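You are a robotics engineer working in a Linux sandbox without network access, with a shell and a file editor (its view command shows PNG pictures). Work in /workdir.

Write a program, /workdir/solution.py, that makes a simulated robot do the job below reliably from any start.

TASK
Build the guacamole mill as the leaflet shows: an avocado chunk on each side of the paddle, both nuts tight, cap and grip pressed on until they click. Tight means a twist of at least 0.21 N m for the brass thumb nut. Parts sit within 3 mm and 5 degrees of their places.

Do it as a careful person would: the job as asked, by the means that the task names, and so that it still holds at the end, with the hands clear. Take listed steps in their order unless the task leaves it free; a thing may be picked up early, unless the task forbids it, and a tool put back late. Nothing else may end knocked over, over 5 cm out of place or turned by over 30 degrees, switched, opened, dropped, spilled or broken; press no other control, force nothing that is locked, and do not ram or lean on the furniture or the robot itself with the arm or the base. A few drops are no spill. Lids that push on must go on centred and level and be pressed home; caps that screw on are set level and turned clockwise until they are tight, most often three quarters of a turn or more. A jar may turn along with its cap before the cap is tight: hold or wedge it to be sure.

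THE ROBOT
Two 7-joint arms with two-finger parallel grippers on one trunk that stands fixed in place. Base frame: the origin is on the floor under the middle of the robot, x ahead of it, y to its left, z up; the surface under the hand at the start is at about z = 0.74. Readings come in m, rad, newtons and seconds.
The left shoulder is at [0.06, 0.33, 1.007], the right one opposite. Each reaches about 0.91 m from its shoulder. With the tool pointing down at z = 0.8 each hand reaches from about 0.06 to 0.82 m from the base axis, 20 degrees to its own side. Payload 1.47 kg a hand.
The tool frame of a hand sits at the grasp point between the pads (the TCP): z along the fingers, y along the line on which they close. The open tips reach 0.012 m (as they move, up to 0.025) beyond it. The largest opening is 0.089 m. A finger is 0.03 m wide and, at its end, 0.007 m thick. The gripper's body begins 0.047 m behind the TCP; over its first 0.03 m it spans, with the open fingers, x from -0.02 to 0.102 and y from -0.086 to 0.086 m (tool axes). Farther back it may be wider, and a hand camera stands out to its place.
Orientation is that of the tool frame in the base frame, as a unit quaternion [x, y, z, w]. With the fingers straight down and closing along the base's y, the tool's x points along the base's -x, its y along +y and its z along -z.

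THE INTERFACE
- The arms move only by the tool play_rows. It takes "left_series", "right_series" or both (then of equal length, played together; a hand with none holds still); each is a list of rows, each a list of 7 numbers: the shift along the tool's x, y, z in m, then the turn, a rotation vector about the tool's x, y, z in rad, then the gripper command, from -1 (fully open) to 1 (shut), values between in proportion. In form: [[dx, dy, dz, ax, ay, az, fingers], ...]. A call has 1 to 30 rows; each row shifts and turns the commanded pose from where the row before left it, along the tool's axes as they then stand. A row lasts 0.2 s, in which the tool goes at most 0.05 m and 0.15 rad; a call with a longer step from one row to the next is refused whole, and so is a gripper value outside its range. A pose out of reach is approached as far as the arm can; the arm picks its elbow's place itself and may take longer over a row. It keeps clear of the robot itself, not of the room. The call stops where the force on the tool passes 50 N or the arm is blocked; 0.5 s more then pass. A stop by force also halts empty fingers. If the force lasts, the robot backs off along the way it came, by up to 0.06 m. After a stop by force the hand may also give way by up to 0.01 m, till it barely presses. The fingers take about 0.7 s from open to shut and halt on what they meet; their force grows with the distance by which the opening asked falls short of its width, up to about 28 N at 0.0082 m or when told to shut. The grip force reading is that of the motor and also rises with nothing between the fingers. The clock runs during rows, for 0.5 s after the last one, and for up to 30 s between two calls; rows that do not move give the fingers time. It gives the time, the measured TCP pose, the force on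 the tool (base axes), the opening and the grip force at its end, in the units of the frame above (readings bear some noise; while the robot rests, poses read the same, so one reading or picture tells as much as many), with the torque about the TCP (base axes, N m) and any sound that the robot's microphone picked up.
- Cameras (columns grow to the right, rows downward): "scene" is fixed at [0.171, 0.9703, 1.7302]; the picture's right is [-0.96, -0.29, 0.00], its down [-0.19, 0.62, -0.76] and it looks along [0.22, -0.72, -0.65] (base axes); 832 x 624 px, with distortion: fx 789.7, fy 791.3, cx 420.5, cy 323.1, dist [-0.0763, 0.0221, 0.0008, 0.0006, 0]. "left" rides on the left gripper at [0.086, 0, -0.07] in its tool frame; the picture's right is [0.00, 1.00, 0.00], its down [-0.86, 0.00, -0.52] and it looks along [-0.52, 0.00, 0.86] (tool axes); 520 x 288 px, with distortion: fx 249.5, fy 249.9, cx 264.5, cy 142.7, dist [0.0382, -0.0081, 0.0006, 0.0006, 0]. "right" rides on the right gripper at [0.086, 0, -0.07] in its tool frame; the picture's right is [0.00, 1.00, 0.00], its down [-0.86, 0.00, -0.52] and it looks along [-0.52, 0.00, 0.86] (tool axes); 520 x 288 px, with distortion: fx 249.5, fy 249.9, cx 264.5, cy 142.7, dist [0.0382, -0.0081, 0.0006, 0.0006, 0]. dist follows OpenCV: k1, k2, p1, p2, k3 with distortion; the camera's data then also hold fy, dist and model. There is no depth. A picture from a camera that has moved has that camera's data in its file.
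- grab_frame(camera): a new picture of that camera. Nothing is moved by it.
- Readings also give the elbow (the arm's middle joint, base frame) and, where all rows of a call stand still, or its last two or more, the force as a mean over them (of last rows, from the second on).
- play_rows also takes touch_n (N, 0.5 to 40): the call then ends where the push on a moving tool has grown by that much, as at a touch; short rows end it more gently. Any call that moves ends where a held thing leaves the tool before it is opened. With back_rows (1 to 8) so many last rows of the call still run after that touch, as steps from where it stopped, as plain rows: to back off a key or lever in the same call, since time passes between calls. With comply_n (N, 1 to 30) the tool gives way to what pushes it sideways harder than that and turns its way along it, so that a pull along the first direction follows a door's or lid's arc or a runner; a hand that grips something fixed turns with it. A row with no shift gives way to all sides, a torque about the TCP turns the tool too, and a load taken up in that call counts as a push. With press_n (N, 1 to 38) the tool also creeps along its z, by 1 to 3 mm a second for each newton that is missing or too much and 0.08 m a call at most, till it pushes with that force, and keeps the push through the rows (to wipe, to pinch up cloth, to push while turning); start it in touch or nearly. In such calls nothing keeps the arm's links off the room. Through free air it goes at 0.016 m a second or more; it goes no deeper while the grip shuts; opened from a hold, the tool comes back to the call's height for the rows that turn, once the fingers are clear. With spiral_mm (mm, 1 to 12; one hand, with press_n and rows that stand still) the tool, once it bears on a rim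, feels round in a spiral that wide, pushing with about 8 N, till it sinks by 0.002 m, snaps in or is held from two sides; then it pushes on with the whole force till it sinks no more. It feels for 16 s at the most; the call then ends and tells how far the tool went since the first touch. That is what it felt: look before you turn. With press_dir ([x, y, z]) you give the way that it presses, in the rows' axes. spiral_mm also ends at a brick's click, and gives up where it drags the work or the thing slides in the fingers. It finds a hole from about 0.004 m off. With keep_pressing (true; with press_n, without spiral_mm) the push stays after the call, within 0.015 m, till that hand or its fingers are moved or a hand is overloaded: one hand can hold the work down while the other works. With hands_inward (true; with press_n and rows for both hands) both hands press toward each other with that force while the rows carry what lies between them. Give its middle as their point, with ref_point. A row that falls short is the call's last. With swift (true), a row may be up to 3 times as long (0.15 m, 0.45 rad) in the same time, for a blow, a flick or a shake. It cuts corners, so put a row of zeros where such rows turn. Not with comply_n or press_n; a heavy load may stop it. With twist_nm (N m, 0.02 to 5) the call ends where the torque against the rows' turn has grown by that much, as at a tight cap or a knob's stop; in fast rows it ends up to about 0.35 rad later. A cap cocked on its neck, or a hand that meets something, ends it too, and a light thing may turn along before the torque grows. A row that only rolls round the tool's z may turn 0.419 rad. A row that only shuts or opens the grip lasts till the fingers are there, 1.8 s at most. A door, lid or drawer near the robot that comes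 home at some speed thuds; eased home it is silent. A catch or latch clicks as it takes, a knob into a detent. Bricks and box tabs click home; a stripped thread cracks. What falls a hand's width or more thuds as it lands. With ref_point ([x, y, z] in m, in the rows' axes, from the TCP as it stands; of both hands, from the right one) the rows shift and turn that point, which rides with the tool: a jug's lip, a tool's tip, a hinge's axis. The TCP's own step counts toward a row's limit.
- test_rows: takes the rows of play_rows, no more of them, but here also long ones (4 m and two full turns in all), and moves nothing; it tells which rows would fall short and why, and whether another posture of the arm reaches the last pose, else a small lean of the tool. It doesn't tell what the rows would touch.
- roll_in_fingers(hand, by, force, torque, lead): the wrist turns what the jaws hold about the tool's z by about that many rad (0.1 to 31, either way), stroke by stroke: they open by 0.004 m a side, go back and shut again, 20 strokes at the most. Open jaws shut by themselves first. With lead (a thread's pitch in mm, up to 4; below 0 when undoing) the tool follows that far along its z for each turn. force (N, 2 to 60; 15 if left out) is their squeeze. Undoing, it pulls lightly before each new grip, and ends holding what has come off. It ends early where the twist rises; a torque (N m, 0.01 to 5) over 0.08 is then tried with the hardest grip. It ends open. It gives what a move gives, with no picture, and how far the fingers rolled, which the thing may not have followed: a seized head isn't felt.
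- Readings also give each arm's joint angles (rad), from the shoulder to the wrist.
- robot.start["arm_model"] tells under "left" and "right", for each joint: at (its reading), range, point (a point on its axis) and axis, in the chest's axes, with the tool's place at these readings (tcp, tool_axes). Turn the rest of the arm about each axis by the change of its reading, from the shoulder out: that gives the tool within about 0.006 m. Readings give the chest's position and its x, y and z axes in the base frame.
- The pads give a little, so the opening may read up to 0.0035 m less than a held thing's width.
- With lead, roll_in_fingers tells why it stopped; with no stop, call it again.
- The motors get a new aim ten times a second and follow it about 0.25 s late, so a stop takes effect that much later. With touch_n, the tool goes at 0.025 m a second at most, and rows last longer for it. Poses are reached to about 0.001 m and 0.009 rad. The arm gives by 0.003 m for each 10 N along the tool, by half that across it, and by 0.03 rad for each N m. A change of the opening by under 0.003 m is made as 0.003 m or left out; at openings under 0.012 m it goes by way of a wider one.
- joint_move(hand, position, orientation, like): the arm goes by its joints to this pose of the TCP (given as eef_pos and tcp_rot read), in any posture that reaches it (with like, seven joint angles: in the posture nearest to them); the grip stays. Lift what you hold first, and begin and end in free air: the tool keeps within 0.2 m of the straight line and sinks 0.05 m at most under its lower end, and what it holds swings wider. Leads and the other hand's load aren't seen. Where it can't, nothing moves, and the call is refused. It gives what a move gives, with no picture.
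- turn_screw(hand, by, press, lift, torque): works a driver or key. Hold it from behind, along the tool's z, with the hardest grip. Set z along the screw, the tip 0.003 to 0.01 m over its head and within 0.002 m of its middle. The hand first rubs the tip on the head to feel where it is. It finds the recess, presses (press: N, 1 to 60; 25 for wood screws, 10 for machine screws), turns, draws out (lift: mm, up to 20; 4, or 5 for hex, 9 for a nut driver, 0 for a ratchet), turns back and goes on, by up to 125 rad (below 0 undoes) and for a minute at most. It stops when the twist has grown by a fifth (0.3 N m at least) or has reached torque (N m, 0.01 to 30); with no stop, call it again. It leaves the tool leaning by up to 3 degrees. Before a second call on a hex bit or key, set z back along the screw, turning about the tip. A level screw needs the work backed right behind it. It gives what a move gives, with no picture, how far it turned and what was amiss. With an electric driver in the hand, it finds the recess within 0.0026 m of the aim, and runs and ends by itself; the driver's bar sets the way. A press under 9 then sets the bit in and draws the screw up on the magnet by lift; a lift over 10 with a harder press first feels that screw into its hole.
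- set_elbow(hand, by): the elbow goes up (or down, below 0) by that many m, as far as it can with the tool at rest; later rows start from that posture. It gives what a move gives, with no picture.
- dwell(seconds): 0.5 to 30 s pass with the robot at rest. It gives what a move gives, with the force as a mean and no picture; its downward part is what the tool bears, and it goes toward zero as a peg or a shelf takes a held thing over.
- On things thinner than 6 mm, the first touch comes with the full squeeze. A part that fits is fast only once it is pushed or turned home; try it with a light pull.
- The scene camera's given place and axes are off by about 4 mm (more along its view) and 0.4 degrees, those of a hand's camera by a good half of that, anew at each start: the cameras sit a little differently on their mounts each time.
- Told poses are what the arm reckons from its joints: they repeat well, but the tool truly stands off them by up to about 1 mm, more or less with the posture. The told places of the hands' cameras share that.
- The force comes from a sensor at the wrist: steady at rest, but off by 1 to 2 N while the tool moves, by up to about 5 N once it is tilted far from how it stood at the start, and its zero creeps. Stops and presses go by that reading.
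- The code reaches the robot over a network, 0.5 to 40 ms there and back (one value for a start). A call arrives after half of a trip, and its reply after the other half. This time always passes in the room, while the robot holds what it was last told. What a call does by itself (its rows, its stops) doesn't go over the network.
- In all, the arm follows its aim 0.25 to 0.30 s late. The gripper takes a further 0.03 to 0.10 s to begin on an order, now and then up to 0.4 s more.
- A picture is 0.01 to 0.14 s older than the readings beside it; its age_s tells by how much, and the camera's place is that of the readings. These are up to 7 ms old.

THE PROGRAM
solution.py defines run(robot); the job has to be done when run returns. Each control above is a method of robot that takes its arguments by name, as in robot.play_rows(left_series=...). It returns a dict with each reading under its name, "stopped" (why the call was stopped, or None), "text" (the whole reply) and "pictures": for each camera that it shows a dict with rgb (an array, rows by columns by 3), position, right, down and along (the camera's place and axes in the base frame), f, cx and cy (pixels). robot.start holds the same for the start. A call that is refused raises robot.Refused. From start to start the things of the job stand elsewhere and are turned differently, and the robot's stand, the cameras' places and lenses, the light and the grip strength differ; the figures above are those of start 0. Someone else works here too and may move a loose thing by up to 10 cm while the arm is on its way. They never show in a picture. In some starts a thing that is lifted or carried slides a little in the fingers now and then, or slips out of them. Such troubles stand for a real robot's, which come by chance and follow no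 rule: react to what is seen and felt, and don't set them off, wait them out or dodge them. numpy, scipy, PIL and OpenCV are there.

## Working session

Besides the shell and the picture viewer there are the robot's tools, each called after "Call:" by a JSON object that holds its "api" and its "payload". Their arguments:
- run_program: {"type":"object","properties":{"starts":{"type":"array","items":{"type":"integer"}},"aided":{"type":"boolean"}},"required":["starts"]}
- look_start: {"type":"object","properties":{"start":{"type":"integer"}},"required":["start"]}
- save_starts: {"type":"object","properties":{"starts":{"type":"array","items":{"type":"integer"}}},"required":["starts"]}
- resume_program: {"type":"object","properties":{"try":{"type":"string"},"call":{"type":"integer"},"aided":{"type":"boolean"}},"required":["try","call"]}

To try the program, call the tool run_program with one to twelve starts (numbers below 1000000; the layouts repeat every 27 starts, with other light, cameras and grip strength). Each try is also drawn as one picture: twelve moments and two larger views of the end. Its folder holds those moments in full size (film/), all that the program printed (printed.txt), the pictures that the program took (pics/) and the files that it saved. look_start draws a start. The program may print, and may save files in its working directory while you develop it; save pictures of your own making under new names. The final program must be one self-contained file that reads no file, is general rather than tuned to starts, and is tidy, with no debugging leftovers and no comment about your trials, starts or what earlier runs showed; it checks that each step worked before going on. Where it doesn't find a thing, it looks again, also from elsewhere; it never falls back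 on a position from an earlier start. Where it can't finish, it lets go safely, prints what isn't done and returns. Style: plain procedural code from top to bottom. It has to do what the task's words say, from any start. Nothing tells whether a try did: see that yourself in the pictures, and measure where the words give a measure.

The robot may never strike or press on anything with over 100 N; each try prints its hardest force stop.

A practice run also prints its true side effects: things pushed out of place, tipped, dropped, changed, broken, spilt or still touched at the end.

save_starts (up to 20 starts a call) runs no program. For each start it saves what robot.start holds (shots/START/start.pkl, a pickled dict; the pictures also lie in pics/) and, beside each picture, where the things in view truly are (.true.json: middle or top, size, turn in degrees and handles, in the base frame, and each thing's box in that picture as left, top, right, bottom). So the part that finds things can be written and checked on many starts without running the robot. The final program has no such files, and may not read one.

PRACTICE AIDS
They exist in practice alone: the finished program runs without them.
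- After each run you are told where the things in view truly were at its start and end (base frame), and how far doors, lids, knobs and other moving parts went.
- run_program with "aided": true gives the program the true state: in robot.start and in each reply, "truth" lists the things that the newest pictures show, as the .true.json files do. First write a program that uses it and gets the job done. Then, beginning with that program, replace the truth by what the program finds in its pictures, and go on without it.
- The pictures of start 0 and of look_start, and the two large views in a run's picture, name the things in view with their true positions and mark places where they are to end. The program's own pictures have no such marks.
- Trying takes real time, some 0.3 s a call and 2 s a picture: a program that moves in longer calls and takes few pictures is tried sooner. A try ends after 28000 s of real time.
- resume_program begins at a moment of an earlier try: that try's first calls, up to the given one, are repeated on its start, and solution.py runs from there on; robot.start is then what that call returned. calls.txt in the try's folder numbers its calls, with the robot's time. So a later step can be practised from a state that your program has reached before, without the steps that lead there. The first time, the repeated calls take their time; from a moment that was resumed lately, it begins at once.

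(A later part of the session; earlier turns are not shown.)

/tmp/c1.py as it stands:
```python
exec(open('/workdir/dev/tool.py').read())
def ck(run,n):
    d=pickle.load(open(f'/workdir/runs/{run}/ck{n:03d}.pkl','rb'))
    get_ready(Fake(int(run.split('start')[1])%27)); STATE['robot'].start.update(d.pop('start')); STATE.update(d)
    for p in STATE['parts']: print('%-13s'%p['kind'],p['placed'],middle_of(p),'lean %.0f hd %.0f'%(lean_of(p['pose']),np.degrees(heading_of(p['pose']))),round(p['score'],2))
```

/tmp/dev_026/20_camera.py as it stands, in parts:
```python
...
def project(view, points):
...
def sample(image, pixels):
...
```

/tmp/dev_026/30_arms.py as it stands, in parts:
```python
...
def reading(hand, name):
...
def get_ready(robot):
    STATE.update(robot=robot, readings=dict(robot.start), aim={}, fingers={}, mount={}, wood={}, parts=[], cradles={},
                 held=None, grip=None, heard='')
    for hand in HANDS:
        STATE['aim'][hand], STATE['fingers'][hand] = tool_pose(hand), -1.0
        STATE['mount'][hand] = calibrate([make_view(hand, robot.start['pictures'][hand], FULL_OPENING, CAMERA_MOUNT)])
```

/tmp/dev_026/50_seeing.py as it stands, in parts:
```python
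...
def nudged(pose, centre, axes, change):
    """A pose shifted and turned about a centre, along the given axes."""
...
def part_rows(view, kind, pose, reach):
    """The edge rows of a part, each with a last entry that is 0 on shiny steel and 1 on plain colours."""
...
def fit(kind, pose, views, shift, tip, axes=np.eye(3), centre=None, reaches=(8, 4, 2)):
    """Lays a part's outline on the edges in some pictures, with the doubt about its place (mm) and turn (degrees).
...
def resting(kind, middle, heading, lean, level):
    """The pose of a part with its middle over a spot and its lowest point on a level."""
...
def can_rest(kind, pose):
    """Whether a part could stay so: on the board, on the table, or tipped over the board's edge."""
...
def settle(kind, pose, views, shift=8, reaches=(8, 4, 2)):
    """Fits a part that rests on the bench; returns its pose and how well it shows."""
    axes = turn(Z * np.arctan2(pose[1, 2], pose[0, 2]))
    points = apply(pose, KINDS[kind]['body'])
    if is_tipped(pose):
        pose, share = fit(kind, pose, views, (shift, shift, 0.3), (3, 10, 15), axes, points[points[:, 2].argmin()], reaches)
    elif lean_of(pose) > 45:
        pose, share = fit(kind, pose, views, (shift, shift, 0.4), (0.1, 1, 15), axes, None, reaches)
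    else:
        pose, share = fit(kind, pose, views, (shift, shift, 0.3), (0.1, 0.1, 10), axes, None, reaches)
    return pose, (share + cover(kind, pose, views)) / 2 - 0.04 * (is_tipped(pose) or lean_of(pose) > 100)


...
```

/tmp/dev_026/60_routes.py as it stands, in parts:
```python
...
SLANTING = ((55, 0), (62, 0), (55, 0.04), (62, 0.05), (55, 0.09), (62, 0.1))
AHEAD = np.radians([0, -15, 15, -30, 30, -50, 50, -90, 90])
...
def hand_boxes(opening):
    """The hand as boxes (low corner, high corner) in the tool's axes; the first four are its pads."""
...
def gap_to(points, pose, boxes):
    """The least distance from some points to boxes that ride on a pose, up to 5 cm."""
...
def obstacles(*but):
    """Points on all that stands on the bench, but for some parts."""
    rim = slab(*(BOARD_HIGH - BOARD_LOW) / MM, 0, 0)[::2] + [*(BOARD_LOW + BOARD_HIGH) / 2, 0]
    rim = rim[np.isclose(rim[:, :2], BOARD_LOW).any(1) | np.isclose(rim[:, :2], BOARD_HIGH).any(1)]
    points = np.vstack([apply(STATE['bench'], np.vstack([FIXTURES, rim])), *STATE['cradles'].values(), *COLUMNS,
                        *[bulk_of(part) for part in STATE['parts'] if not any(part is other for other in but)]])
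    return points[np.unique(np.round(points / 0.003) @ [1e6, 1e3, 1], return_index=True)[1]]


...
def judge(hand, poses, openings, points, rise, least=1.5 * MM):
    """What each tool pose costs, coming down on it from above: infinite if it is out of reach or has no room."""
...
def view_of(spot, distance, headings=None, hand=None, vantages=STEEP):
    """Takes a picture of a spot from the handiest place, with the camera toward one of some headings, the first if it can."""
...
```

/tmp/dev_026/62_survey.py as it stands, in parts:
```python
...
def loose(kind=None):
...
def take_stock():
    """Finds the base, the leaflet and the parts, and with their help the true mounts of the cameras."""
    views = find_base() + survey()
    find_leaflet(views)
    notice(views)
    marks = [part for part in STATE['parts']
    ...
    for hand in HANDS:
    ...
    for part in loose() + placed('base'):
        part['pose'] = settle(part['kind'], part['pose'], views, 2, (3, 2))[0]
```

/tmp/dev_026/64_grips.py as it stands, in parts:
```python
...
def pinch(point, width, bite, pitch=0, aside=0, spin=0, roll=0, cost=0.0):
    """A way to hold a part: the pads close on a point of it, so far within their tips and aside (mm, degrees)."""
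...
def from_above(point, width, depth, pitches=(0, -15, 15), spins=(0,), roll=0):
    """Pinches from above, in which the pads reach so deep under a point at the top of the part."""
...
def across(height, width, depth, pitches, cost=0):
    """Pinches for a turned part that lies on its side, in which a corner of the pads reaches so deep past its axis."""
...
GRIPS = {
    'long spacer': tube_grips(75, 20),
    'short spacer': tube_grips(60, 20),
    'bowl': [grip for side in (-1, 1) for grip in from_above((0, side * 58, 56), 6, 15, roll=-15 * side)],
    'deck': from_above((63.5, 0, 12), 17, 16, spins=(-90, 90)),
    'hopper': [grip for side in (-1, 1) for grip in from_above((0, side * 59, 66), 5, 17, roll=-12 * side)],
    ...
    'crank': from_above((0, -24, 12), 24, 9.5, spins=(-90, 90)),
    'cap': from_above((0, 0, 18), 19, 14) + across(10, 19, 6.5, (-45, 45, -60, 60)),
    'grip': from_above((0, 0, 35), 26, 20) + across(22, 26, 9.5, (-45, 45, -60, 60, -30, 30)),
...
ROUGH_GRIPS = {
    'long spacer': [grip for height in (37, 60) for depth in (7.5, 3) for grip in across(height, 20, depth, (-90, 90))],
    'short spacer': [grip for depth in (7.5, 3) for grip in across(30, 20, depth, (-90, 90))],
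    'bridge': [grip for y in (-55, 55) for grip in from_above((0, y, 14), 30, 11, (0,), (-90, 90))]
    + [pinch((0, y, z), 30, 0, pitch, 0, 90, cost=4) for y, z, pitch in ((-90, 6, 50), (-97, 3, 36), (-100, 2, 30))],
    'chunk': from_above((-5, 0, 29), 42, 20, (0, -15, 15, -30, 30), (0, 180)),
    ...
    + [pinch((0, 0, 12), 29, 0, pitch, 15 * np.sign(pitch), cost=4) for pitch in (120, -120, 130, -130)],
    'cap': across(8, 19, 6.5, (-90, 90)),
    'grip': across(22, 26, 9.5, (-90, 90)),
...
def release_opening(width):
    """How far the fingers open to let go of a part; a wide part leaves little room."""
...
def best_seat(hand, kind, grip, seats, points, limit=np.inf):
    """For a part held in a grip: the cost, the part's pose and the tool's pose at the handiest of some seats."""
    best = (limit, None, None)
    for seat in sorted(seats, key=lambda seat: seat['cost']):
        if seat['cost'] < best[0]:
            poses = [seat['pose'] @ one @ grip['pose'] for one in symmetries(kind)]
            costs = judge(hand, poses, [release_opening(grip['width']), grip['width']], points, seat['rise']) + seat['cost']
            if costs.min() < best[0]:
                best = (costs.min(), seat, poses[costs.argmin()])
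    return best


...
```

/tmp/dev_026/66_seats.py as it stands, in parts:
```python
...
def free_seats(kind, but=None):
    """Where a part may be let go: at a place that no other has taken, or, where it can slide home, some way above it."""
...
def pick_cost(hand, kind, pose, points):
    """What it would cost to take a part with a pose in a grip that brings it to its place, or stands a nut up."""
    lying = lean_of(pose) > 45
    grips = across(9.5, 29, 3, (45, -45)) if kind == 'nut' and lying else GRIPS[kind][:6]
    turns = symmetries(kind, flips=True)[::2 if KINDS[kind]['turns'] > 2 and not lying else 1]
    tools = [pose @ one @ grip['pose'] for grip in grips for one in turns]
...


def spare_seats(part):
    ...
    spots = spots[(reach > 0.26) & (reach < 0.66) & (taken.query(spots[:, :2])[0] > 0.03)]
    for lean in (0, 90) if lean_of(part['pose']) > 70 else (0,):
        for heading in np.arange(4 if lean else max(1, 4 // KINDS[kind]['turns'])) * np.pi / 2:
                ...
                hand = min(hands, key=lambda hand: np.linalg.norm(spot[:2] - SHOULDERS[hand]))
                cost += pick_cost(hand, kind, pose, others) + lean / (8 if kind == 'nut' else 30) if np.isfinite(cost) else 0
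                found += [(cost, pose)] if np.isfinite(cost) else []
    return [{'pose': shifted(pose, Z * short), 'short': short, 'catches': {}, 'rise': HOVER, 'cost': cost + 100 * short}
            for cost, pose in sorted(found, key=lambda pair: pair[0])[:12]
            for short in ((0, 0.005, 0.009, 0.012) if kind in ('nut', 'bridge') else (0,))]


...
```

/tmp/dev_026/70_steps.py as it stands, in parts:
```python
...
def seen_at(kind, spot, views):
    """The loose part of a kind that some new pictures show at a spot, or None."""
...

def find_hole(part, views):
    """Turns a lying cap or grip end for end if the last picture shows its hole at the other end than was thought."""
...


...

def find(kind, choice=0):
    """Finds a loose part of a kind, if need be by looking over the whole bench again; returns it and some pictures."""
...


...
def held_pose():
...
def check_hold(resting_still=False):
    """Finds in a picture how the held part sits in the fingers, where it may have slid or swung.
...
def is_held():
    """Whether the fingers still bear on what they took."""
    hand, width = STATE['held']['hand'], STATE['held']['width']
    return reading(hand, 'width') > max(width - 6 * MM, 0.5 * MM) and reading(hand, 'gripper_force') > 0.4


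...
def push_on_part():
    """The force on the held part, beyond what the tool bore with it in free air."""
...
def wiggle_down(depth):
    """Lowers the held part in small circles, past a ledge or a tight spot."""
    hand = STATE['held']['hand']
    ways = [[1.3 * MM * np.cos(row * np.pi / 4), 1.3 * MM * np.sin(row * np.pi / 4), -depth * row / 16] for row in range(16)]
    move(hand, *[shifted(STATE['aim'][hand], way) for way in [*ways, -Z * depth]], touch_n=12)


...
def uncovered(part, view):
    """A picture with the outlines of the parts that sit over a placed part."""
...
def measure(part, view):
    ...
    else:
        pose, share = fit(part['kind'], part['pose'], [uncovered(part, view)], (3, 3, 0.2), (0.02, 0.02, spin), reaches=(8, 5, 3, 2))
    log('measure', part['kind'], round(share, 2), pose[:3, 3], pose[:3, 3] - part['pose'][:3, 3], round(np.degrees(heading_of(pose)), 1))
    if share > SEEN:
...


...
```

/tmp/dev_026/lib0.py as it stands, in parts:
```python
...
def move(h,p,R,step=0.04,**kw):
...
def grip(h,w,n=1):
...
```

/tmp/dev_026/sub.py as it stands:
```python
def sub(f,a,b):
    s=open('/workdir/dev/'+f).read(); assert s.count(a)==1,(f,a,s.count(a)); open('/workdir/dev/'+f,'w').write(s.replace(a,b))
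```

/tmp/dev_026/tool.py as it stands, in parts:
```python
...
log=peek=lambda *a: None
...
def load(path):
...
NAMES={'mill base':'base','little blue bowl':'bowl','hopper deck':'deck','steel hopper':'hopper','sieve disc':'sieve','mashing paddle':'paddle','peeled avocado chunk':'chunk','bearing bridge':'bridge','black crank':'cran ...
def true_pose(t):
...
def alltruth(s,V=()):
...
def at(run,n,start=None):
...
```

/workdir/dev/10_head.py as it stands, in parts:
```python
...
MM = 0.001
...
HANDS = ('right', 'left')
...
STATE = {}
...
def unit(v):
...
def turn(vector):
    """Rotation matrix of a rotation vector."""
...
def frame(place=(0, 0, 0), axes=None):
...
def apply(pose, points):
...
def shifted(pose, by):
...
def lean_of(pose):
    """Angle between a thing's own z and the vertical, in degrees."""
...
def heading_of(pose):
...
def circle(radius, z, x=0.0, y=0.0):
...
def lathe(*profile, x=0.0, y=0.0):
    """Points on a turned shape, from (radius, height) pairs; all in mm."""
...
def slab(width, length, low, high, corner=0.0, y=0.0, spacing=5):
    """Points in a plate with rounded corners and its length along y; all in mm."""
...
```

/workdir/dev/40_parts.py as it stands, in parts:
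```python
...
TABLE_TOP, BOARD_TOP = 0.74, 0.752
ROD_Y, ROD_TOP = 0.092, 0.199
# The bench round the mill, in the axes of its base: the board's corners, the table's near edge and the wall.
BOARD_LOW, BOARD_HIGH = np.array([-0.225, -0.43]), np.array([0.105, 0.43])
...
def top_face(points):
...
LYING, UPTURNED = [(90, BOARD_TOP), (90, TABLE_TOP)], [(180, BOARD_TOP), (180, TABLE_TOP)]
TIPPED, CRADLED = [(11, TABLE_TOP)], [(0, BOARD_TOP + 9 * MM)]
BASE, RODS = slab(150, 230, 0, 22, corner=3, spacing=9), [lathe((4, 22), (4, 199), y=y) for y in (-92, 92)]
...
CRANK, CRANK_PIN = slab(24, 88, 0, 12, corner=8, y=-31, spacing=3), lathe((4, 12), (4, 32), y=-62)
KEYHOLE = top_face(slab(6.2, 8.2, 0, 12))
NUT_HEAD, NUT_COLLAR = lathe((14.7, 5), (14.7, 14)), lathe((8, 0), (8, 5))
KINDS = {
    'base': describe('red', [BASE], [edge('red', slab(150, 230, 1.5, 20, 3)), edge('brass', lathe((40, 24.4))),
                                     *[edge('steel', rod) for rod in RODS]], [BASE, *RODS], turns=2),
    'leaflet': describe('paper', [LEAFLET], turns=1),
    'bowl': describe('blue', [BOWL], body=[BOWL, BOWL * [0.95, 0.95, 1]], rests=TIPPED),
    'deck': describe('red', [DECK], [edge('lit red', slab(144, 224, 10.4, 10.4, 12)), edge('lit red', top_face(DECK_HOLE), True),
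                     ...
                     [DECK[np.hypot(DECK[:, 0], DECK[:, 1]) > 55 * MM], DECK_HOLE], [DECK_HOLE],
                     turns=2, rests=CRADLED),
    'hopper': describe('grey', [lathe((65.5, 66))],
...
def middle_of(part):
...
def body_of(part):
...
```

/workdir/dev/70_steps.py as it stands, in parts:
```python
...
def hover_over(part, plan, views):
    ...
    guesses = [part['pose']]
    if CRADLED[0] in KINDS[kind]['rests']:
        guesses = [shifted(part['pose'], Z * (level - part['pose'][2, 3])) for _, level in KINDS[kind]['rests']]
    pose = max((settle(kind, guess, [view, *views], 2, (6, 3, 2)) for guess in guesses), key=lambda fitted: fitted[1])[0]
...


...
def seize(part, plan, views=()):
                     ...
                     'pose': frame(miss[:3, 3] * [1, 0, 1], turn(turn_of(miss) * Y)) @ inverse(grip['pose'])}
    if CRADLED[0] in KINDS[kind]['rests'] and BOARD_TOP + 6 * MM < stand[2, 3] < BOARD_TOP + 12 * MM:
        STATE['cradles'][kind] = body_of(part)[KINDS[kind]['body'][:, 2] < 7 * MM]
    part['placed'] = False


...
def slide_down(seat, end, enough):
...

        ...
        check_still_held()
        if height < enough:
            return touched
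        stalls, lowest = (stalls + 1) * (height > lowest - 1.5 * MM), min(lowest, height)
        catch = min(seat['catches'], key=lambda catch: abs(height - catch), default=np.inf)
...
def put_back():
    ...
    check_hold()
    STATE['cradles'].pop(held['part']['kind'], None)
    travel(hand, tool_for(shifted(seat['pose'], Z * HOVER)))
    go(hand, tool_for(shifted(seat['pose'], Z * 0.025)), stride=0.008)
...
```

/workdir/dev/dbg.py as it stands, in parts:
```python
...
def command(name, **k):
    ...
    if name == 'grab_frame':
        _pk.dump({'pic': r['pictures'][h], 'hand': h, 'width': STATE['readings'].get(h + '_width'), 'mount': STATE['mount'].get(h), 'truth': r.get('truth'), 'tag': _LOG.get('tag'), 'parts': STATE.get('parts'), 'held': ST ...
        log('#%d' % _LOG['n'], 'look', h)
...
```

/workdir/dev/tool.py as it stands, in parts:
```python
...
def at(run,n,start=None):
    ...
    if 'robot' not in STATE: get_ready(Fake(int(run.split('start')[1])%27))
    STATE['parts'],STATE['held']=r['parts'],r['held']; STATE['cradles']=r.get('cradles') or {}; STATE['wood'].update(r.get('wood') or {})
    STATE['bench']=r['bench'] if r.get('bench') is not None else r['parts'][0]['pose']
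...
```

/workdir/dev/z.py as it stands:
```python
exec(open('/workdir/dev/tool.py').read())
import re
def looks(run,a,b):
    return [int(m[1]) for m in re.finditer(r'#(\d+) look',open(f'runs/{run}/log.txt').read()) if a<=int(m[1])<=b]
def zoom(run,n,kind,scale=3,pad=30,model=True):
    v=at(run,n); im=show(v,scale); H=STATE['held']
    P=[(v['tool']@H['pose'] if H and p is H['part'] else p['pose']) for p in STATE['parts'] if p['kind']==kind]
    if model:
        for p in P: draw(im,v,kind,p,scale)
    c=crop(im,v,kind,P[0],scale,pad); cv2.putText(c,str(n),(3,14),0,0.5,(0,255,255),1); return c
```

```bash
cd /workdir; python3 - <<'P'
exec(open('/workdir/dev/sub.py').read())
# 1 battens
sub('40_parts.py', """# The bench round the mill""", """# Some flat parts lie on two battens each: their length and their places along the part (mm).
BATTENS = {'deck': (120, (-71, 71)), 'bridge': (40, (-50, 50)), 'crank': (36, (-66, 3))}
# The bench round the mill""")
sub('40_parts.py', "TIPPED, CRADLED = ", "TIPPED, ON_BATTENS = ")
s=open('/workdir/dev/40_parts.py').read().replace('rests=CRADLED','rests=ON_BATTENS'); open('/workdir/dev/40_parts.py','w').write(s)
sub('30_arms.py', "cradles={},", "battens=[],")
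sub('60_routes.py', "*STATE['cradles'].values()", "*STATE['battens']")
sub('62_survey.py', """        part['pose'] = settle(part['kind'], part['pose'], views, 2, (3, 2))[0]
""", """        part['pose'] = settle(part['kind'], part['pose'], views, 2, (3, 2))[0]
        length, spots = BATTENS.get(part['kind'], (0, ()))
        on_board = shifted(part['pose'], Z * (BOARD_TOP - part['pose'][2, 3]))
        STATE['battens'] += [apply(on_board, slab(length, 12, 0, 9, y=y, spacing=3)) for y in spots]
""")
sub('70_steps.py', "    if CRADLED[0] in KINDS[kind]['rests']:\n        guesses", "    if kind in BATTENS:\n        guesses")
sub('70_steps.py', """    if CRADLED[0] in KINDS[kind]['rests'] and BOARD_TOP + 6 * MM < stand[2, 3] < BOARD_TOP + 12 * MM:
        STATE['cradles'][kind] = body_of(part)[KINDS[kind]['body'][:, 2] < 7 * MM]
""", "")
sub('70_steps.py', "    STATE['cradles'].pop(held['part']['kind'], None)\n", "")
# 2 closed fingers at the seat
sub('64_grips.py', """            costs = judge(hand, poses, [release_opening(grip['width']), grip['width']], points, seat['rise']) + seat['cost']
""", """            costs = judge(hand, poses, [release_opening(grip['width']), grip['width']], points, seat['rise']) + seat['cost']
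            costs[[cost < best[0] and gap_to(points, pose, pads) < 0.5 * MM for pose, cost in zip(poses, costs)]] = np.inf
""")
sub('64_grips.py', "    best = (limit, None, None)\n", "    best, pads = (limit, None, None), hand_boxes(grip['width'])[:4]\n")
# 8 deck
sub('70_steps.py', """        if height < enough:
            return touched
""", """        if height < enough:
            return touched or push_on_part()[2] > 2.5
""")
P
sed -i "s/'cradles': STATE.get('cradles')/'battens': STATE.get('battens')/" dev/dbg.py
sed -i "s/STATE\['cradles'\]=r.get('cradles') or {}/STATE['battens']=r.get('battens') or []/" dev/tool.py
grep -n cradle dev/*.py; python3 - <<'P'
import pickle
for f in ('/tmp/nuts.pkl','/tmp/cranks.pkl'):
    d=pickle.load(open(f,'rb')); print(f,len(d)); 
    for x in d: print('  ',x)
P
ls /tmp/*.py /tmp/*.pkl
```

```text
/tmp/nuts.pkl 40
   ('024_start107', 28, 32, [0.539, -0.494, 0.754], 90)
   ('024_start107', 54, 56, [0.409, -0.522, 0.755], 90)
   ('024_start107', 58, 60, [0.409, -0.522, 0.755], 90)
   ('024_start107', 81, 83, [0.417, -0.114, 0.759], 0)
   ('024_start81', 29, 31, [0.637, -0.59, 0.752], 50)
   ('024_start81', 55, 57, [0.489, 0.139, 0.759], 0)
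   ('024_start82', 26, 28, [0.326, -0.333, 0.752], 52)
   ('024_start82', 54, 56, [0.522, -0.531, 0.747], 0)
   ('024_start86', 29, 33, [0.269, -0.491, 0.75], 30)
   ('024_start86', 55, 57, [0.635, -0.486, 0.747], 0)
   ('024_start88', 27, 29, [0.38, -0.329, 0.749], 25)
   ('024_start88', 48, 50, [0.414, -0.162, 0.759], 0)
   ('024_start92', 29, 33, [0.619, -0.41, 0.754], 65)
   ('024_start92', 56, 58, [0.717, -0.343, 0.747], 0)
   ('024_start95', 28, 32, [0.481, -0.544, 0.754], 90)
   ('024_start95', 55, 57, [0.679, -0.538, 0.754], 90)
   ('024_start95', 59, 61, [0.679, -0.538, 0.754], 90)
   ('024_start95', 87, 89, [0.718, -0.348, 0.747], 0)
   ('024_start97', 27, 29, [0.679, -0.434, 0.752], 50)
   ('024_start97', 48, 50, [0.716, -0.35, 0.747], 0)
   ('025_start93', 564, 566, [0.398, -0.515, 0.759], 0)
   ('025_start93', 600, 602, [0.609, -0.455, 0.759], 0)
   ('026_start113', 437, 439, [0.426, -0.406, 0.759], 0)
   ('026_start113', 471, 473, [0.269, -0.491, 0.749], 28)
   ('026_start113', 475, 477, [0.269, -0.491, 0.749], 28)
   ('026_start113', 499, 501, [0.651, -0.429, 0.747], 0)
   ('026_start113', 503, 505, [0.651, -0.429, 0.747], 0)
   ('026_start113', 509, 511, [0.651, -0.429, 0.747], 0)
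   ('026_start113', 513, 515, [0.651, -0.429, 0.747], 0)
   ('026_start113', 519, 521, [0.651, -0.429, 0.747], 0)
   ('026_start113', 523, 525, [0.651, -0.429, 0.747], 0)
   ('026_start113', 529, 531, [0.651, -0.429, 0.747], 0)
   ('026_start113', 533, 535, [0.651, -0.429, 0.747], 0)
   ('026_start113', 539, 541, [0.651, -0.429, 0.747], 0)
   ('026_start140', 464, 466, [0.426, -0.406, 0.759], 0)
   ('026_start140', 499, 501, [0.269, -0.491, 0.749], 28)
   ('026_start140', 503, 505, [0.269, -0.491, 0.749], 28)
   ('026_start140', 526, 528, [0.649, -0.43, 0.747], 0)
   ('026_start84', 453, 455, [0.343, -0.45, 0.759], 0)
   ('026_start84', 488, 490, [0.382, -0.333, 0.759], 0)
/tmp/cranks.pkl 14
   ('023_start65', 537)
   ('023_start65', 540)
   ('023_start65', 651)
   ('023_start65', 656)
   ('025_start93', 634)
   ('025_start93', 637)
   ('026_start113', 580)
   ('026_start113', 586)
   ('026_start113', 663)
   ('026_start113', 670)
   ('026_start140', 560)
   ('026_start140', 566)
   ('026_start84', 522)
   ('026_start84', 528)
/tmp/a.py
/tmp/a1.py
/tmp/a2.py
/tmp/a3.py
/tmp/a4.py
/tmp/a5.py
/tmp/a6.py
/tmp/b.py
/tmp/b1.py
/tmp/b2.py
/tmp/b3.py
/tmp/b4.py
/tmp/b5.py
/tmp/b6.py
/tmp/b7.py
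/tmp/b8.py
/tmp/c.py
/tmp/c1.py
/tmp/c2.py
/tmp/c3.py
/tmp/c4.py
/tmp/cranks.pkl
/tmp/e.py
/tmp/e1.py
/tmp/e2.py
/tmp/e3.py
/tmp/e4.py
/tmp/e5.py
/tmp/e6.py
/tmp/e7.py
/tmp/nuts.pkl
/tmp/q1.py
/tmp/q10.py
/tmp/q11.py
/tmp/q12.py
/tmp/q2.py
/tmp/q3.py
/tmp/q4.py
/tmp/q5.py
/tmp/q6.py
/tmp/q7.py
/tmp/q8.py
/tmp/q9.py
/tmp/r1.py
/tmp/r10.py
/tmp/r11.py
/tmp/r2.py
/tmp/r3.py
/tmp/r4.py
/tmp/r5.py
/tmp/r6.py
/tmp/r7.py
/tmp/r8.py
/tmp/r9.py
/tmp/s41.pkl
/tmp/t.py
```

```bash
cd /workdir; cat > /tmp/n1.py <<'P'
exec(open('/workdir/dev/z.py').read())
def brightness(view, pose, points):
    return sample(view['image'].mean(2), project(view, apply(pose, points))[None]).mean()
for run,a,b,c,tilt in pickle.load(open('/tmp/nuts.pkl','rb')):
    if tilt>1: continue
    va=at(run,a); vb=at(run,b)
    level=0.752 if c[2]>0.755 else 0.74
    o=[]
    for lean in (0,180):
        p=resting('nut',np.array(c),0,lean,level)
        p2,s2=settle('nut',p,[va,vb],4)
        p1,s1=settle('nut',p2,[vb],3,(4,3,2))
        h=circle(0.003,0.014*(lean==0))
        o.append('L%d both %.2f b %3.0f | slant %.2f b %3.0f shift %.1f'%(lean,s2,brightness(vb,p2,h),s1,brightness(vb,p1,h),np.linalg.norm(p1[:3,3]-p2[:3,3])*1000))
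    print(run,a,*o,sep='   ')
for run,n in pickle.load(open('/tmp/cranks.pkl','rb')):
    v=at(run,n); 
    T=[t for t in v['rec']['truth'] or [] if t['name']=='black crank']
    P=[p for p in STATE['parts'] if p['kind']=='crank']
    if not T or not P: print(run,n,'none'); continue
    p=settle('crank',P[0]['pose'],[v],4)[0]; q=settle('crank',p@frame(-Y*0.062,turn(Z*np.pi)),[v],3)[0]
    pin=circle(0.002,0.032,y=-0.062)
    print(run,n,T[0]['yaw'],T[0]['centre'],'hd %.0f b %.0f | hd %.0f b %.0f'%(np.degrees(heading_of(p)),brightness(v,p,pin),np.degrees(heading_of(q)),brightness(v,q,pin)))
P
python3 /tmp/n1.py
```

```text
024_start107   81   L0 both 0.78 b  46 | slant 0.82 b  32 shift 1.4   L180 both 0.63 b  52 | slant 0.67 b  86 shift 3.1
024_start81   55   L0 both 0.78 b  21 | slant 0.80 b  16 shift 0.7   L180 both 0.63 b  30 | slant 0.65 b  44 shift 2.2
024_start82   54   L0 both 0.74 b  32 | slant 0.86 b  32 shift 0.3   L180 both 0.47 b  39 | slant 0.71 b  51 shift 2.9
024_start86   55   L0 both 0.75 b  23 | slant 0.89 b  22 shift 0.1   L180 both 0.59 b  39 | slant 0.78 b  39 shift 0.1
024_start88   48   L0 both 0.86 b  19 | slant 0.84 b  18 shift 0.2   L180 both 0.66 b  21 | slant 0.68 b  44 shift 2.8
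024_start92   56   L0 both 0.82 b  31 | slant 0.71 b  30 shift 0.3   L180 both 0.72 b  33 | slant 0.57 b  30 shift 0.6
024_start95   87   L0 both 0.80 b  53 | slant 0.72 b  49 shift 0.4   L180 both 0.67 b  69 | slant 0.56 b 124 shift 2.4
024_start97   48   L0 both 0.83 b  28 | slant 0.77 b  28 shift 0.1   L180 both 0.70 b  29 | slant 0.55 b  28 shift 0.1
025_start93   564   L0 both 0.85 b  31 | slant 0.88 b  31 shift 0.1   L180 both 0.68 b  33 | slant 0.74 b  87 shift 3.1
025_start93   600   L0 both 0.88 b  41 | slant 0.92 b  39 shift 0.3   L180 both 0.63 b  46 | slant 0.79 b  69 shift 3.0
026_start113   437   L0 both 0.78 b  22 | slant 0.82 b  20 shift 0.5   L180 both 0.71 b  39 | slant 0.69 b  51 shift 1.4
026_start113   499   L0 both 0.73 b  21 | slant 0.81 b  19 shift 0.5   L180 both 0.75 b  56 | slant 0.66 b  65 shift 0.7
026_start113   503   L0 both 0.68 b  21 | slant 0.82 b  21 shift 0.3   L180 both 0.73 b  62 | slant 0.66 b  67 shift 0.3
026_start113   509   L0 both 0.72 b  22 | slant 0.78 b  22 shift 0.2   L180 both 0.75 b  52 | slant 0.66 b  64 shift 0.8
026_start113   513   L0 both 0.66 b  21 | slant 0.80 b  21 shift 0.2   L180 both 0.72 b  78 | slant 0.63 b  85 shift 0.5
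026_start113   519   L0 both 0.70 b  20 | slant 0.81 b  20 shift 0.3   L180 both 0.75 b  62 | slant 0.66 b  67 shift 0.3
026_start113   523   L0 both 0.71 b  19 | slant 0.81 b  19 shift 0.2   L180 both 0.75 b  45 | slant 0.66 b  59 shift 0.9
026_start113   529   L0 both 0.72 b  21 | slant 0.80 b  20 shift 0.3   L180 both 0.74 b  59 | slant 0.68 b  66 shift 0.6
026_start113   533   L0 both 0.64 b  24 | slant 0.77 b  24 shift 0.2   L180 both 0.70 b  90 | slant 0.63 b  93 shift 0.2
026_start113   539   L0 both 0.73 b  22 | slant 0.81 b  22 shift 0.4   L180 both 0.74 b  63 | slant 0.66 b  80 shift 0.9
026_start140   464   L0 both 0.83 b  15 | slant 0.81 b  16 shift 0.2   L180 both 0.66 b  15 | slant 0.55 b  15 shift 0.3
026_start140   526   L0 both 0.74 b  43 | slant 0.69 b  29 shift 1.0   L180 both 0.62 b  49 | slant 0.55 b  30 shift 1.2
026_start84   453   L0 both 0.90 b  44 | slant 0.91 b  41 shift 0.2   L180 both 0.72 b  66 | slant 0.78 b  68 shift 0.5
026_start84   488   L0 both 0.84 b  34 | slant 0.75 b  34 shift 0.1   L180 both 0.73 b  35 | slant 0.58 b  34 shift 0.3
023_start65 537 -90.0 [0.323, 0.01, 0.777] hd -0 b 143 | hd 180 b 35
023_start65 540 -90.0 [0.323, 0.01, 0.777] hd 1 b 51 | hd -180 b 46
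023_start65 651 -90.0 [0.323, 0.009, 0.777] hd -0 b 140 | hd 180 b 28
023_start65 656 -90.0 [0.323, 0.009, 0.777] hd -0 b 37 | hd 180 b 133
025_start93 634 -90.0 [0.38, -0.029, 0.777] hd 0 b 170 | hd -180 b 41
025_start93 637 -90.0 [0.38, -0.029, 0.777] hd 0 b 51 | hd -180 b 38
026_start113 580 -90.0 [0.28, 0.019, 0.777] hd 0 b 162 | hd -180 b 20
026_start113 586 -90.0 [0.28, 0.019, 0.777] hd -180 b 52 | hd 0 b 84
026_start113 663 -90.0 [0.279, 0.019, 0.777] hd 179 b 29 | hd -0 b 166
026_start113 670 -90.0 [0.279, 0.019, 0.777] hd -0 b 64 | hd 180 b 47
026_start140 560 -90.0 [0.28, 0.019, 0.777] hd -0 b 165 | hd 180 b 38
026_start140 566 -90.0 [0.28, 0.019, 0.777] hd 0 b 31 | hd -180 b 31
026_start84 522 -90.0 [0.38, 0.019, 0.777] hd -0 b 169 | hd 180 b 39
026_start84 528 -90.0 [0.38, 0.019, 0.777] hd 0 b 78 | hd 180 b 56
```

```bash
cd /workdir; python3 - <<'P'
exec(open('/workdir/dev/sub.py').read())
s=open('/workdir/dev/70_steps.py').read()
a=s.index('def find_hole'); b=s.index('def find(kind')
s=s[:a]+'''def brightness(view, pose, points):
    return sample(view['image'].mean(2), project(view, apply(pose, points))[None])


def sharpest_rest(kind, spot, views):
    """Of all the ways in which a small part may rest at a spot, the one whose outline follows the edges most closely."""
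    def sharpness(pose):
        offsets, strength = np.vstack([part_rows(view, kind, pose, 2) for view in views])[:, 6:8].T
        return np.mean(strength * np.exp(-((offsets - np.clip(np.median(offsets), -0.5, 0.5)) / 0.7) ** 2))

    poses = [resting(kind, spot, heading, lean, level) for lean, level in KINDS[kind]['rests']
             for heading in np.arange(12 if lean else 1) * np.pi / 6]
    poses = [settle(kind, pose, views, 4, (6, 3, 2))[0] for pose in poses if can_rest(kind, pose)]
    return max([settle(kind, pose, views, 2, (3, 2))[0] for pose in poses], key=sharpness)


def hole_is_misplaced(kind, pose, view):
    """Whether a picture shows the hole of a lying cap or grip at the other end than was thought."""
    facing = unit(view['eye'][:3, 3] - apply(pose, KINDS[kind]['middle'])) @ pose[:3, 2]
    radius, contrast = {'cap': (0.0045, 0.55), 'grip': (0.0075, 0.78)}[kind]
    face = np.vstack([circle(share * radius, KINDS[kind]['height'] * (facing > 0)) for share in (0.2, 0.45, 0.75, 1)])
    dark, bright = np.percentile(brightness(view, pose, face), [10, 75])
    log('hole', kind, 'facing', round(facing, 2), round(dark / bright, 2), round(bright))
    return abs(facing) > 0.3 and (dark < contrast * bright) == (facing > 0)


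def right_way_round(part, views):
    """The pose of a part that looks much the same another way round, by what tells the two apart in the last picture."""
    kind, view = part['kind'], views[-1]
    pose = sharpest_rest(kind, middle_of(part), views) if kind == 'cap' else part['pose']
    end_for_end = pose @ frame(Z * KINDS[kind]['height'], turn(X * np.pi))
    if kind == 'crank':
        pose = max(pose, pose @ frame(-Y * 0.062, turn(Z * np.pi)), key=lambda pose: brightness(view, pose, PIN_TOP).mean())
    elif kind == 'nut' and abs(pose[2, 2]) > 0.99:
        pose = max(pose, end_for_end, key=lambda pose: settle(kind, pose, [view], 4)[1])
    elif kind in ('cap', 'grip') and lean_of(pose) > 45 and hole_is_misplaced(kind, pose, view):
        pose = end_for_end
    return pose if pose is part['pose'] else settle(kind, pose, views, 3, (5, 3, 2))[0]


def close_look(part):
    """Looks from close by at where a loose part was; returns it as it lies now, or None, and the pictures.

    A picture from above does not tell how a nut, the cap or a lying grip rests, so these get a slanting one too."""
    kind, spot = part['kind'], middle_of(part)
    size = np.ptp(KINDS[kind]['body'], axis=0).max()
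    views = [view_of(spot, 0.18 + size / 2, AHEAD if size > 0.2 else None)]
    part = seen_at(kind, spot, views)
    if part and (kind in ('nut', 'cap') or kind == 'grip' and lean_of(part['pose']) > 45):
        pose = sharpest_rest(kind, middle_of(part), views) if kind == 'cap' else part['pose']
        turns = np.radians(np.arange(90, 450, 30) if kind == 'nut' else np.add.outer([0, -15, 15, -30, 30], [0, 180]).ravel())
        headings = np.arctan2(pose[1, 2], pose[0, 2]) + turns if lean_of(pose) > 4 else None
        views.append(view_of(middle_of(part), 0.18, headings, vantages=SLANTING))
        part = seen_at(kind, spot, views)
    if part:
        part['pose'] = right_way_round(part, views)
        log('way round', kind, middle_of(part), round(lean_of(part['pose'])), part['pose'][:3, 2], round(np.degrees(heading_of(part['pose']))))
    return part, views


'''+s[b:]
open('/workdir/dev/70_steps.py','w').write(s)
sub('40_parts.py', "KEYHOLE = top_face(slab(6.2, 8.2, 0, 12))", "KEYHOLE, PIN_TOP = top_face(slab(6.2, 8.2, 0, 12)), lathe((2, 32), y=-62)")
sub('50_seeing.py', """        pose, share = fit(kind, pose, views, (shift, shift, 0.3), (3, 10, 15), axes, points[points[:, 2].argmin()], reaches)
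    elif lean_of(pose) > 45:
        pose, share = fit(kind, pose, views, (shift, shift, 0.4), (0.1, 1, 15), axes, None, reaches)
    else:
        pose, share = fit(kind, pose, views, (shift, shift, 0.3), (0.1, 0.1, 10), axes, None, reaches)
""", """        pose, share = fit(kind, pose, views, (shift, shift, 0.3), (3, 10, 15), axes, points[points[:, 2].argmin()], reaches)
    else:
        to_level = min([level - points[:, 2].min() for _, level in KINDS[kind]['rests']], key=abs)
        tip = (0.1, 0.5, 15) if lean_of(pose) > 45 else (0.1, 0.1, 10)
        pose, share = fit(kind, shifted(pose, Z * to_level), views, (shift, shift, 0.3), tip, axes, None, reaches)
""")
P
python3 - <<'P'
exec(open('/workdir/dev/tool.py').read())
import collections
D=collections.defaultdict(list)
for s in range(27):
    for t in alltruth(s):
        if t['tilt']<1:
            k,p=true_pose(t); D[k].append(round(p[2,3],4))
for k,v in D.items(): print(k,collections.Counter(v).most_common(5))
P
```

```text
base [(np.float64(0.7525), 27)]
bowl [(np.float64(0.752), 26)]
long spacer [(np.float64(0.7515), 31), (np.float64(0.7395), 15)]
short spacer [(np.float64(0.752), 38), (np.float64(0.74), 1)]
deck [(np.float64(0.761), 27)]
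hopper [(np.float64(0.752), 25)]
sieve [(np.float64(0.7515), 27)]
paddle [(np.float64(0.7517), 27)]
chunk [(np.float64(0.7515), 54)]
bridge [(np.float64(0.761), 27)]
crank [(np.float64(0.761), 27)]
nut [(np.float64(0.752), 43)]
cap [(np.float64(0.752), 1)]
```

```bash
cd /workdir; python3 - <<'P'
exec(open('/workdir/dev/tool.py').read())
for s in range(27):
    print(s,[(NAMES[t['name']],t['centre'],t['tilt']) for t in alltruth(s) if NAMES[t['name']] in('cap','grip')])
P
for r in runs/02[3-6]*; do echo $r $(grep -m1 -E "^ *[0-9.]+ cap " $r/log.txt) "|" $(grep -m1 -E "^ *[0-9.]+ grip " $r/log.txt); done
```

```text
0 []
1 []
2 []
3 []
4 []
5 []
6 []
7 []
8 []
9 []
10 []
11 []
12 [('cap', [0.507, 0.043, 0.761], 0)]
13 []
14 []
15 []
16 []
17 []
18 []
19 []
20 []
21 []
22 []
23 []
24 []
25 []
26 []
runs/023_start57 29.8 cap 0.81 [ 0.3489 -0.0659 0.7611] 90 | 29.8 grip 0.93 [ 0.4083 -0.1537 0.7646] 90
runs/023_start65 31.8 cap 0.82 [ 0.2888 -0.0882 0.7611] 90 | 31.8 grip 0.77 [ 0.2905 -0.1857 0.7647] 90
runs/023_start68 36.6 cap 0.82 [ 0.327 -0.0971 0.761 ] 0 | 36.6 grip 0.92 [ 0.328 -0.1648 0.7646] 90
runs/023_start72 33.8 cap 0.83 [ 0.4893 -0.2252 0.761 ] 0 | 33.8 grip 0.95 [ 0.4445 -0.1795 0.7645] 90
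runs/024_start107 28.9 cap 0.82 [ 0.3979 -0.2063 0.761 ] 0 | 28.9 grip 0.90 [ 0.4545 -0.1936 0.7646] 90
runs/024_start81 34.8 cap 0.77 [ 0.3928 -0.1312 0.7609] 0 | 34.8 grip 0.93 [ 0.4327 -0.2015 0.7642] 90
runs/024_start82 31.6 cap 0.76 [ 0.3433 -0.0325 0.7611] 0 | 31.6 grip 0.88 [ 0.365 -0.1642 0.7646] 90
runs/024_start86 30.3 cap 0.68 [ 0.2182 -0.0919 0.749 ] 0 | 30.3 grip 0.90 [ 0.2981 -0.1866 0.7646] 90
runs/024_start88 32.9 cap 0.81 [ 0.4009 -0.2351 0.7613] 90 | 32.9 grip 0.94 [ 0.4313 -0.0856 0.7647] 90
runs/024_start92 32.1 cap 0.85 [ 0.2891 -0.0893 0.761 ] 0 | 32.1 grip 0.85 [ 0.2902 -0.1873 0.7646] 90
runs/024_start95 33.8 cap 0.80 [ 0.3272 -0.0971 0.761 ] 0 | 33.8 grip 0.89 [ 0.328 -0.1641 0.7647] 90
runs/024_start97 29.4 cap 0.82 [ 0.3765 -0.1914 0.761 ] 0 | 29.4 grip 0.90 [ 0.4931 -0.1966 0.7644] 89
runs/025_start113 32.9 cap 0.65 [ 0.2161 -0.0971 0.7492] 90 | 32.9 grip 0.90 [ 0.2959 -0.1906 0.7647] 90
runs/025_start84 32.6 cap 0.84 [ 0.3472 -0.0637 0.761 ] 0 | 32.6 grip 0.90 [ 0.4075 -0.1528 0.7644] 90
runs/025_start93 30.5 cap 0.66 [0.5058 0.0416 0.7609] 0 | 30.5 grip 0.96 [ 0.3898 -0.2388 0.7646] 90
runs/025_start99 29.7 cap 0.78 [ 0.4906 -0.2255 0.7613] 90 | 29.7 grip 0.90 [ 0.4462 -0.1807 0.7646] 90
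runs/026_start113 33.3 cap 0.64 [ 0.2169 -0.0998 0.7491] 90 | 33.3 grip 0.89 [ 0.2959 -0.1906 0.7647] 90
runs/026_start140 29.5 cap 0.64 [ 0.2195 -0.0959 0.7491] 90 | 29.5 grip 0.87 [ 0.2972 -0.1893 0.7649] 90
runs/026_start84 34.4 cap 0.83 [ 0.3472 -0.0636 0.761 ] 0 | 34.4 grip 0.90 [ 0.4075 -0.1528 0.7644] 90
runs/026_start99 28.7 cap 0.74 [ 0.4908 -0.2269 0.7612] 90 | 28.7 grip 0.88 [ 0.4461 -0.1808 0.7645] 90
```

```bash
cd /workdir; python3 - <<'P'
exec(open('/workdir/dev/sub.py').read())
# 3 cap
sub('64_grips.py', "'cap': from_above((0, 0, 18), 19, 14) + across(10, 19, 6.5, (-45, 45, -60, 60)),", "'cap': from_above((0, 0, 18), 18, 14),")
sub('64_grips.py', "'cap': across(8, 19, 6.5, (-90, 90)),", "'cap': across(15, 18, 6.5, (-45, 45, -38, 38)) + across(13, 18, 6.5, (-30, 30)) + across(8, 18, 6.5, (-90, 90)),")
sub('66_seats.py', """    \"\"\"What it would cost to take a part with a pose in a grip that brings it to its place, or stands a nut up.\"\"\"
    lying = lean_of(pose) > 45
    grips = across(9.5, 29, 3, (45, -45)) if kind == 'nut' and lying else GRIPS[kind][:6]
""", """    \"\"\"What it would cost to take a part with a pose in a grip that brings it to its place, or stands a nut or the cap up.\"\"\"
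    lying = lean_of(pose) > 45
    standing_up = {'nut': across(9.5, 29, 3, (45, -45)), 'cap': ROUGH_GRIPS['cap'][:2]}
    grips = standing_up[kind] if lying and kind in standing_up else GRIPS[kind][:6]
""")
sub('66_seats.py', "lean / (8 if kind == 'nut' else 30)", "lean / (8 if kind in ('nut', 'cap') else 30)")
sub('66_seats.py', "    for lean in (0, 90) if lean_of(part['pose']) > 70 else (0,):", "    for lean in (0,) if lean_of(part['pose']) < 70 else (90,) if lean_of(part['pose']) > 135 else (0, 90):")
sub('66_seats.py', "key=lambda pair: pair[0])[:12]\n            for short in ((0, 0.005, 0.009, 0.012) if kind in ('nut', 'bridge') else (0,))]", "key=lambda pair: pair[0])[:16]\n            for short in ((0, 0.005, 0.009, 0.012) if kind in ('nut', 'cap', 'bridge') else (0,))]")
# 11
sub('70_steps.py', """    \"\"\"Whether the fingers still bear on what they took.\"\"\"
    hand, width = STATE['held']['hand'], STATE['held']['width']
    return reading(hand, 'width') > max(width - 6 * MM, 0.5 * MM) and reading(hand, 'gripper_force') > 0.4
""", """    \"\"\"Whether the fingers still bear on what they took; for the soft grip on a chunk, a picture may have to tell.\"\"\"
    hand, width, kind = STATE['held']['hand'], STATE['held']['width'], STATE['held']['part']['kind']
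    return (reading(hand, 'width') > max(width - 6 * MM, 0.5 * MM)
            and (reading(hand, 'gripper_force') > 0.6 or kind == 'chunk' and check_hold() > 0.5))
""")
# 9
sub('70_steps.py', """        pose, share = fit(part['kind'], part['pose'], [uncovered(part, view)], (3, 3, 0.2), (0.02, 0.02, spin), reaches=(8, 5, 3, 2))
""", """        doubt = [uncovered(part, view)], (3, 3, 0.2), (0.02, 0.02, spin)
        pose, share = fit(part['kind'], part['pose'], *doubt, reaches=(8, 5, 3, 2))
        if share < 0.4 and part['kind'] in ('paddle', 'crank'):
            guesses = [nudged(part['pose'], part['pose'][:3, 3], np.eye(3), np.r_[np.zeros(5), np.radians(angle)])
                       for angle in range(-176, 180, 8)]
            turned = max((fit(part['kind'], guess, *doubt) for guess in guesses), key=lambda fitted: fitted[1])
            pose, share = turned if turned[1] > share + 0.2 else (pose, share)
""")
# rocking wiggle
sub('70_steps.py', """    \"\"\"Lowers the held part in small circles, past a ledge or a tight spot.\"\"\"
    hand = STATE['held']['hand']
    ways = [[1.3 * MM * np.cos(row * np.pi / 4), 1.3 * MM * np.sin(row * np.pi / 4), -depth * row / 16] for row in range(16)]
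    move(hand, *[shifted(STATE['aim'][hand], way) for way in [*ways, -Z * depth]], touch_n=12)
""", """    \"\"\"Lowers the held part in small circles and rocks it a little, past a ledge or a tight spot.\"\"\"
    hand, centre = STATE['held']['hand'], held_pose()[:3, 3]
    rounds = [(np.cos(row * np.pi / 4), np.sin(row * np.pi / 4), row / 16) for row in range(16)] + [(0, 0, 1)]
    move(hand, *[nudged(STATE['aim'][hand], centre, np.eye(3), [1.3 * MM * x, 1.3 * MM * y, -depth * share, 0.015 * x, 0.015 * y, 0])
                 for x, y, share in rounds], touch_n=12)
""")
P
cat > /tmp/n2.py <<'P'
exec(open('/tmp/c1.py').read())
import time,copy
ck('026_start99',639)
part=loose('chunk')[0]
def cand(x,p): return [pinch((x, 0, 19), 42, 4.5, p * side, 0, 90 + 90 * side) for side in (1,-1)]
others=obstacles(part)
base=free_seats('chunk')[0]
print(base['pose'][:3,3])
for x,p in ((-7,13),(-7,11),(-7,9),(-5,9),(-5,7),(-3,8),(-3,6),(-3,4),(0,4),(0,2),(0,0),(-7,7),(-7,4)):
    o=''
    for short in (0.002,0.005,0.009,0.012,0.016,0.02,0.025,0.03):
        seat={**base,'pose':shifted(base['pose'],Z*(short-0.002)),'short':short,'rise':0.058-short,'cost':0}
        c=min(best_seat(h,'chunk',g,[seat],others)[0] for g in cand(x,p) for h in HANDS)
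        o+=' %5.1f'%c
    print(x,p,o)
P
python3 /tmp/n2.py
```

```text
base          True [ 0.6531 -0.105   0.7639] lean 0 hd 0 0.99
leaflet       True [0.9253 0.0019 0.8714] lean 0 hd 0 1.0
long spacer   True [ 0.6529 -0.0138  0.8124] lean 0 hd 135 0.61
long spacer   True [ 0.653  -0.1962  0.8124] lean 0 hd -75 0.69
bowl          True [ 0.6529 -0.1045  0.8029] lean 0 hd 75 0.98
deck          True [ 0.6521 -0.1055  0.8559] lean 0 hd -180 0.89
hopper        True [ 0.6519 -0.1055  0.9096] lean 0 hd 30 0.6
sieve         True [ 0.6521 -0.1053  0.8486] lean 0 hd 15 0.17
paddle        True [ 0.654  -0.1047  0.8648] lean 0 hd -0 0.88
bridge        False [ 0.6402 -0.3628  0.759 ] lean 0 hd 90 0.49
cap           False [ 0.4912 -0.2254  0.7612] lean 90 hd -162 0.61
grip          False [ 0.447  -0.1816  0.7645] lean 90 hd 125 0.92
short spacer  False [ 0.7408 -0.5297  0.7818] lean 0 hd 19 0.91
short spacer  False [ 0.5944 -0.5648  0.7493] lean 90 hd -85 0.91
chunk         False [ 0.4943 -0.3021  0.7664] lean 0 hd 1 0.83
crank         False [ 0.471  -0.0332  0.767 ] lean 0 hd 0 0.83
nut           False [ 0.483  -0.5109  0.7589] lean 0 hd -13 0.81
nut           False [ 0.4986 -0.4208  0.7589] lean 0 hd 6 0.8
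chunk         True [ 0.6253 -0.1058  0.865 ] lean 0 hd -179 0.61
[ 0.681  -0.1053  0.8526]
-7 13    inf   inf   inf   inf   inf   inf   inf   inf
-7 11    inf   inf   inf   inf   inf   inf   inf   inf
-7 9    inf   inf   inf   inf   inf   inf   inf   inf
-5 9    inf   inf   inf   inf   inf   inf   inf   inf
-5 7    inf   inf   inf   inf   inf   2.9   2.4   2.5
-3 8    inf   inf   inf   inf   inf   inf   inf   inf
-3 6    inf   inf   inf   inf   inf   2.6   2.1   2.1
-3 4    inf   inf   inf   inf   inf   inf   inf   inf
0 4    inf   inf   inf   inf   inf   inf   inf   2.6
0 2    inf   inf   inf   inf   inf   inf   inf   inf
0 0    inf   inf   inf   inf   inf   inf   inf   inf
-7 7    inf   inf   inf   inf   inf   inf   inf   inf
-7 4    inf   inf   inf   inf   inf   inf   inf   inf
```

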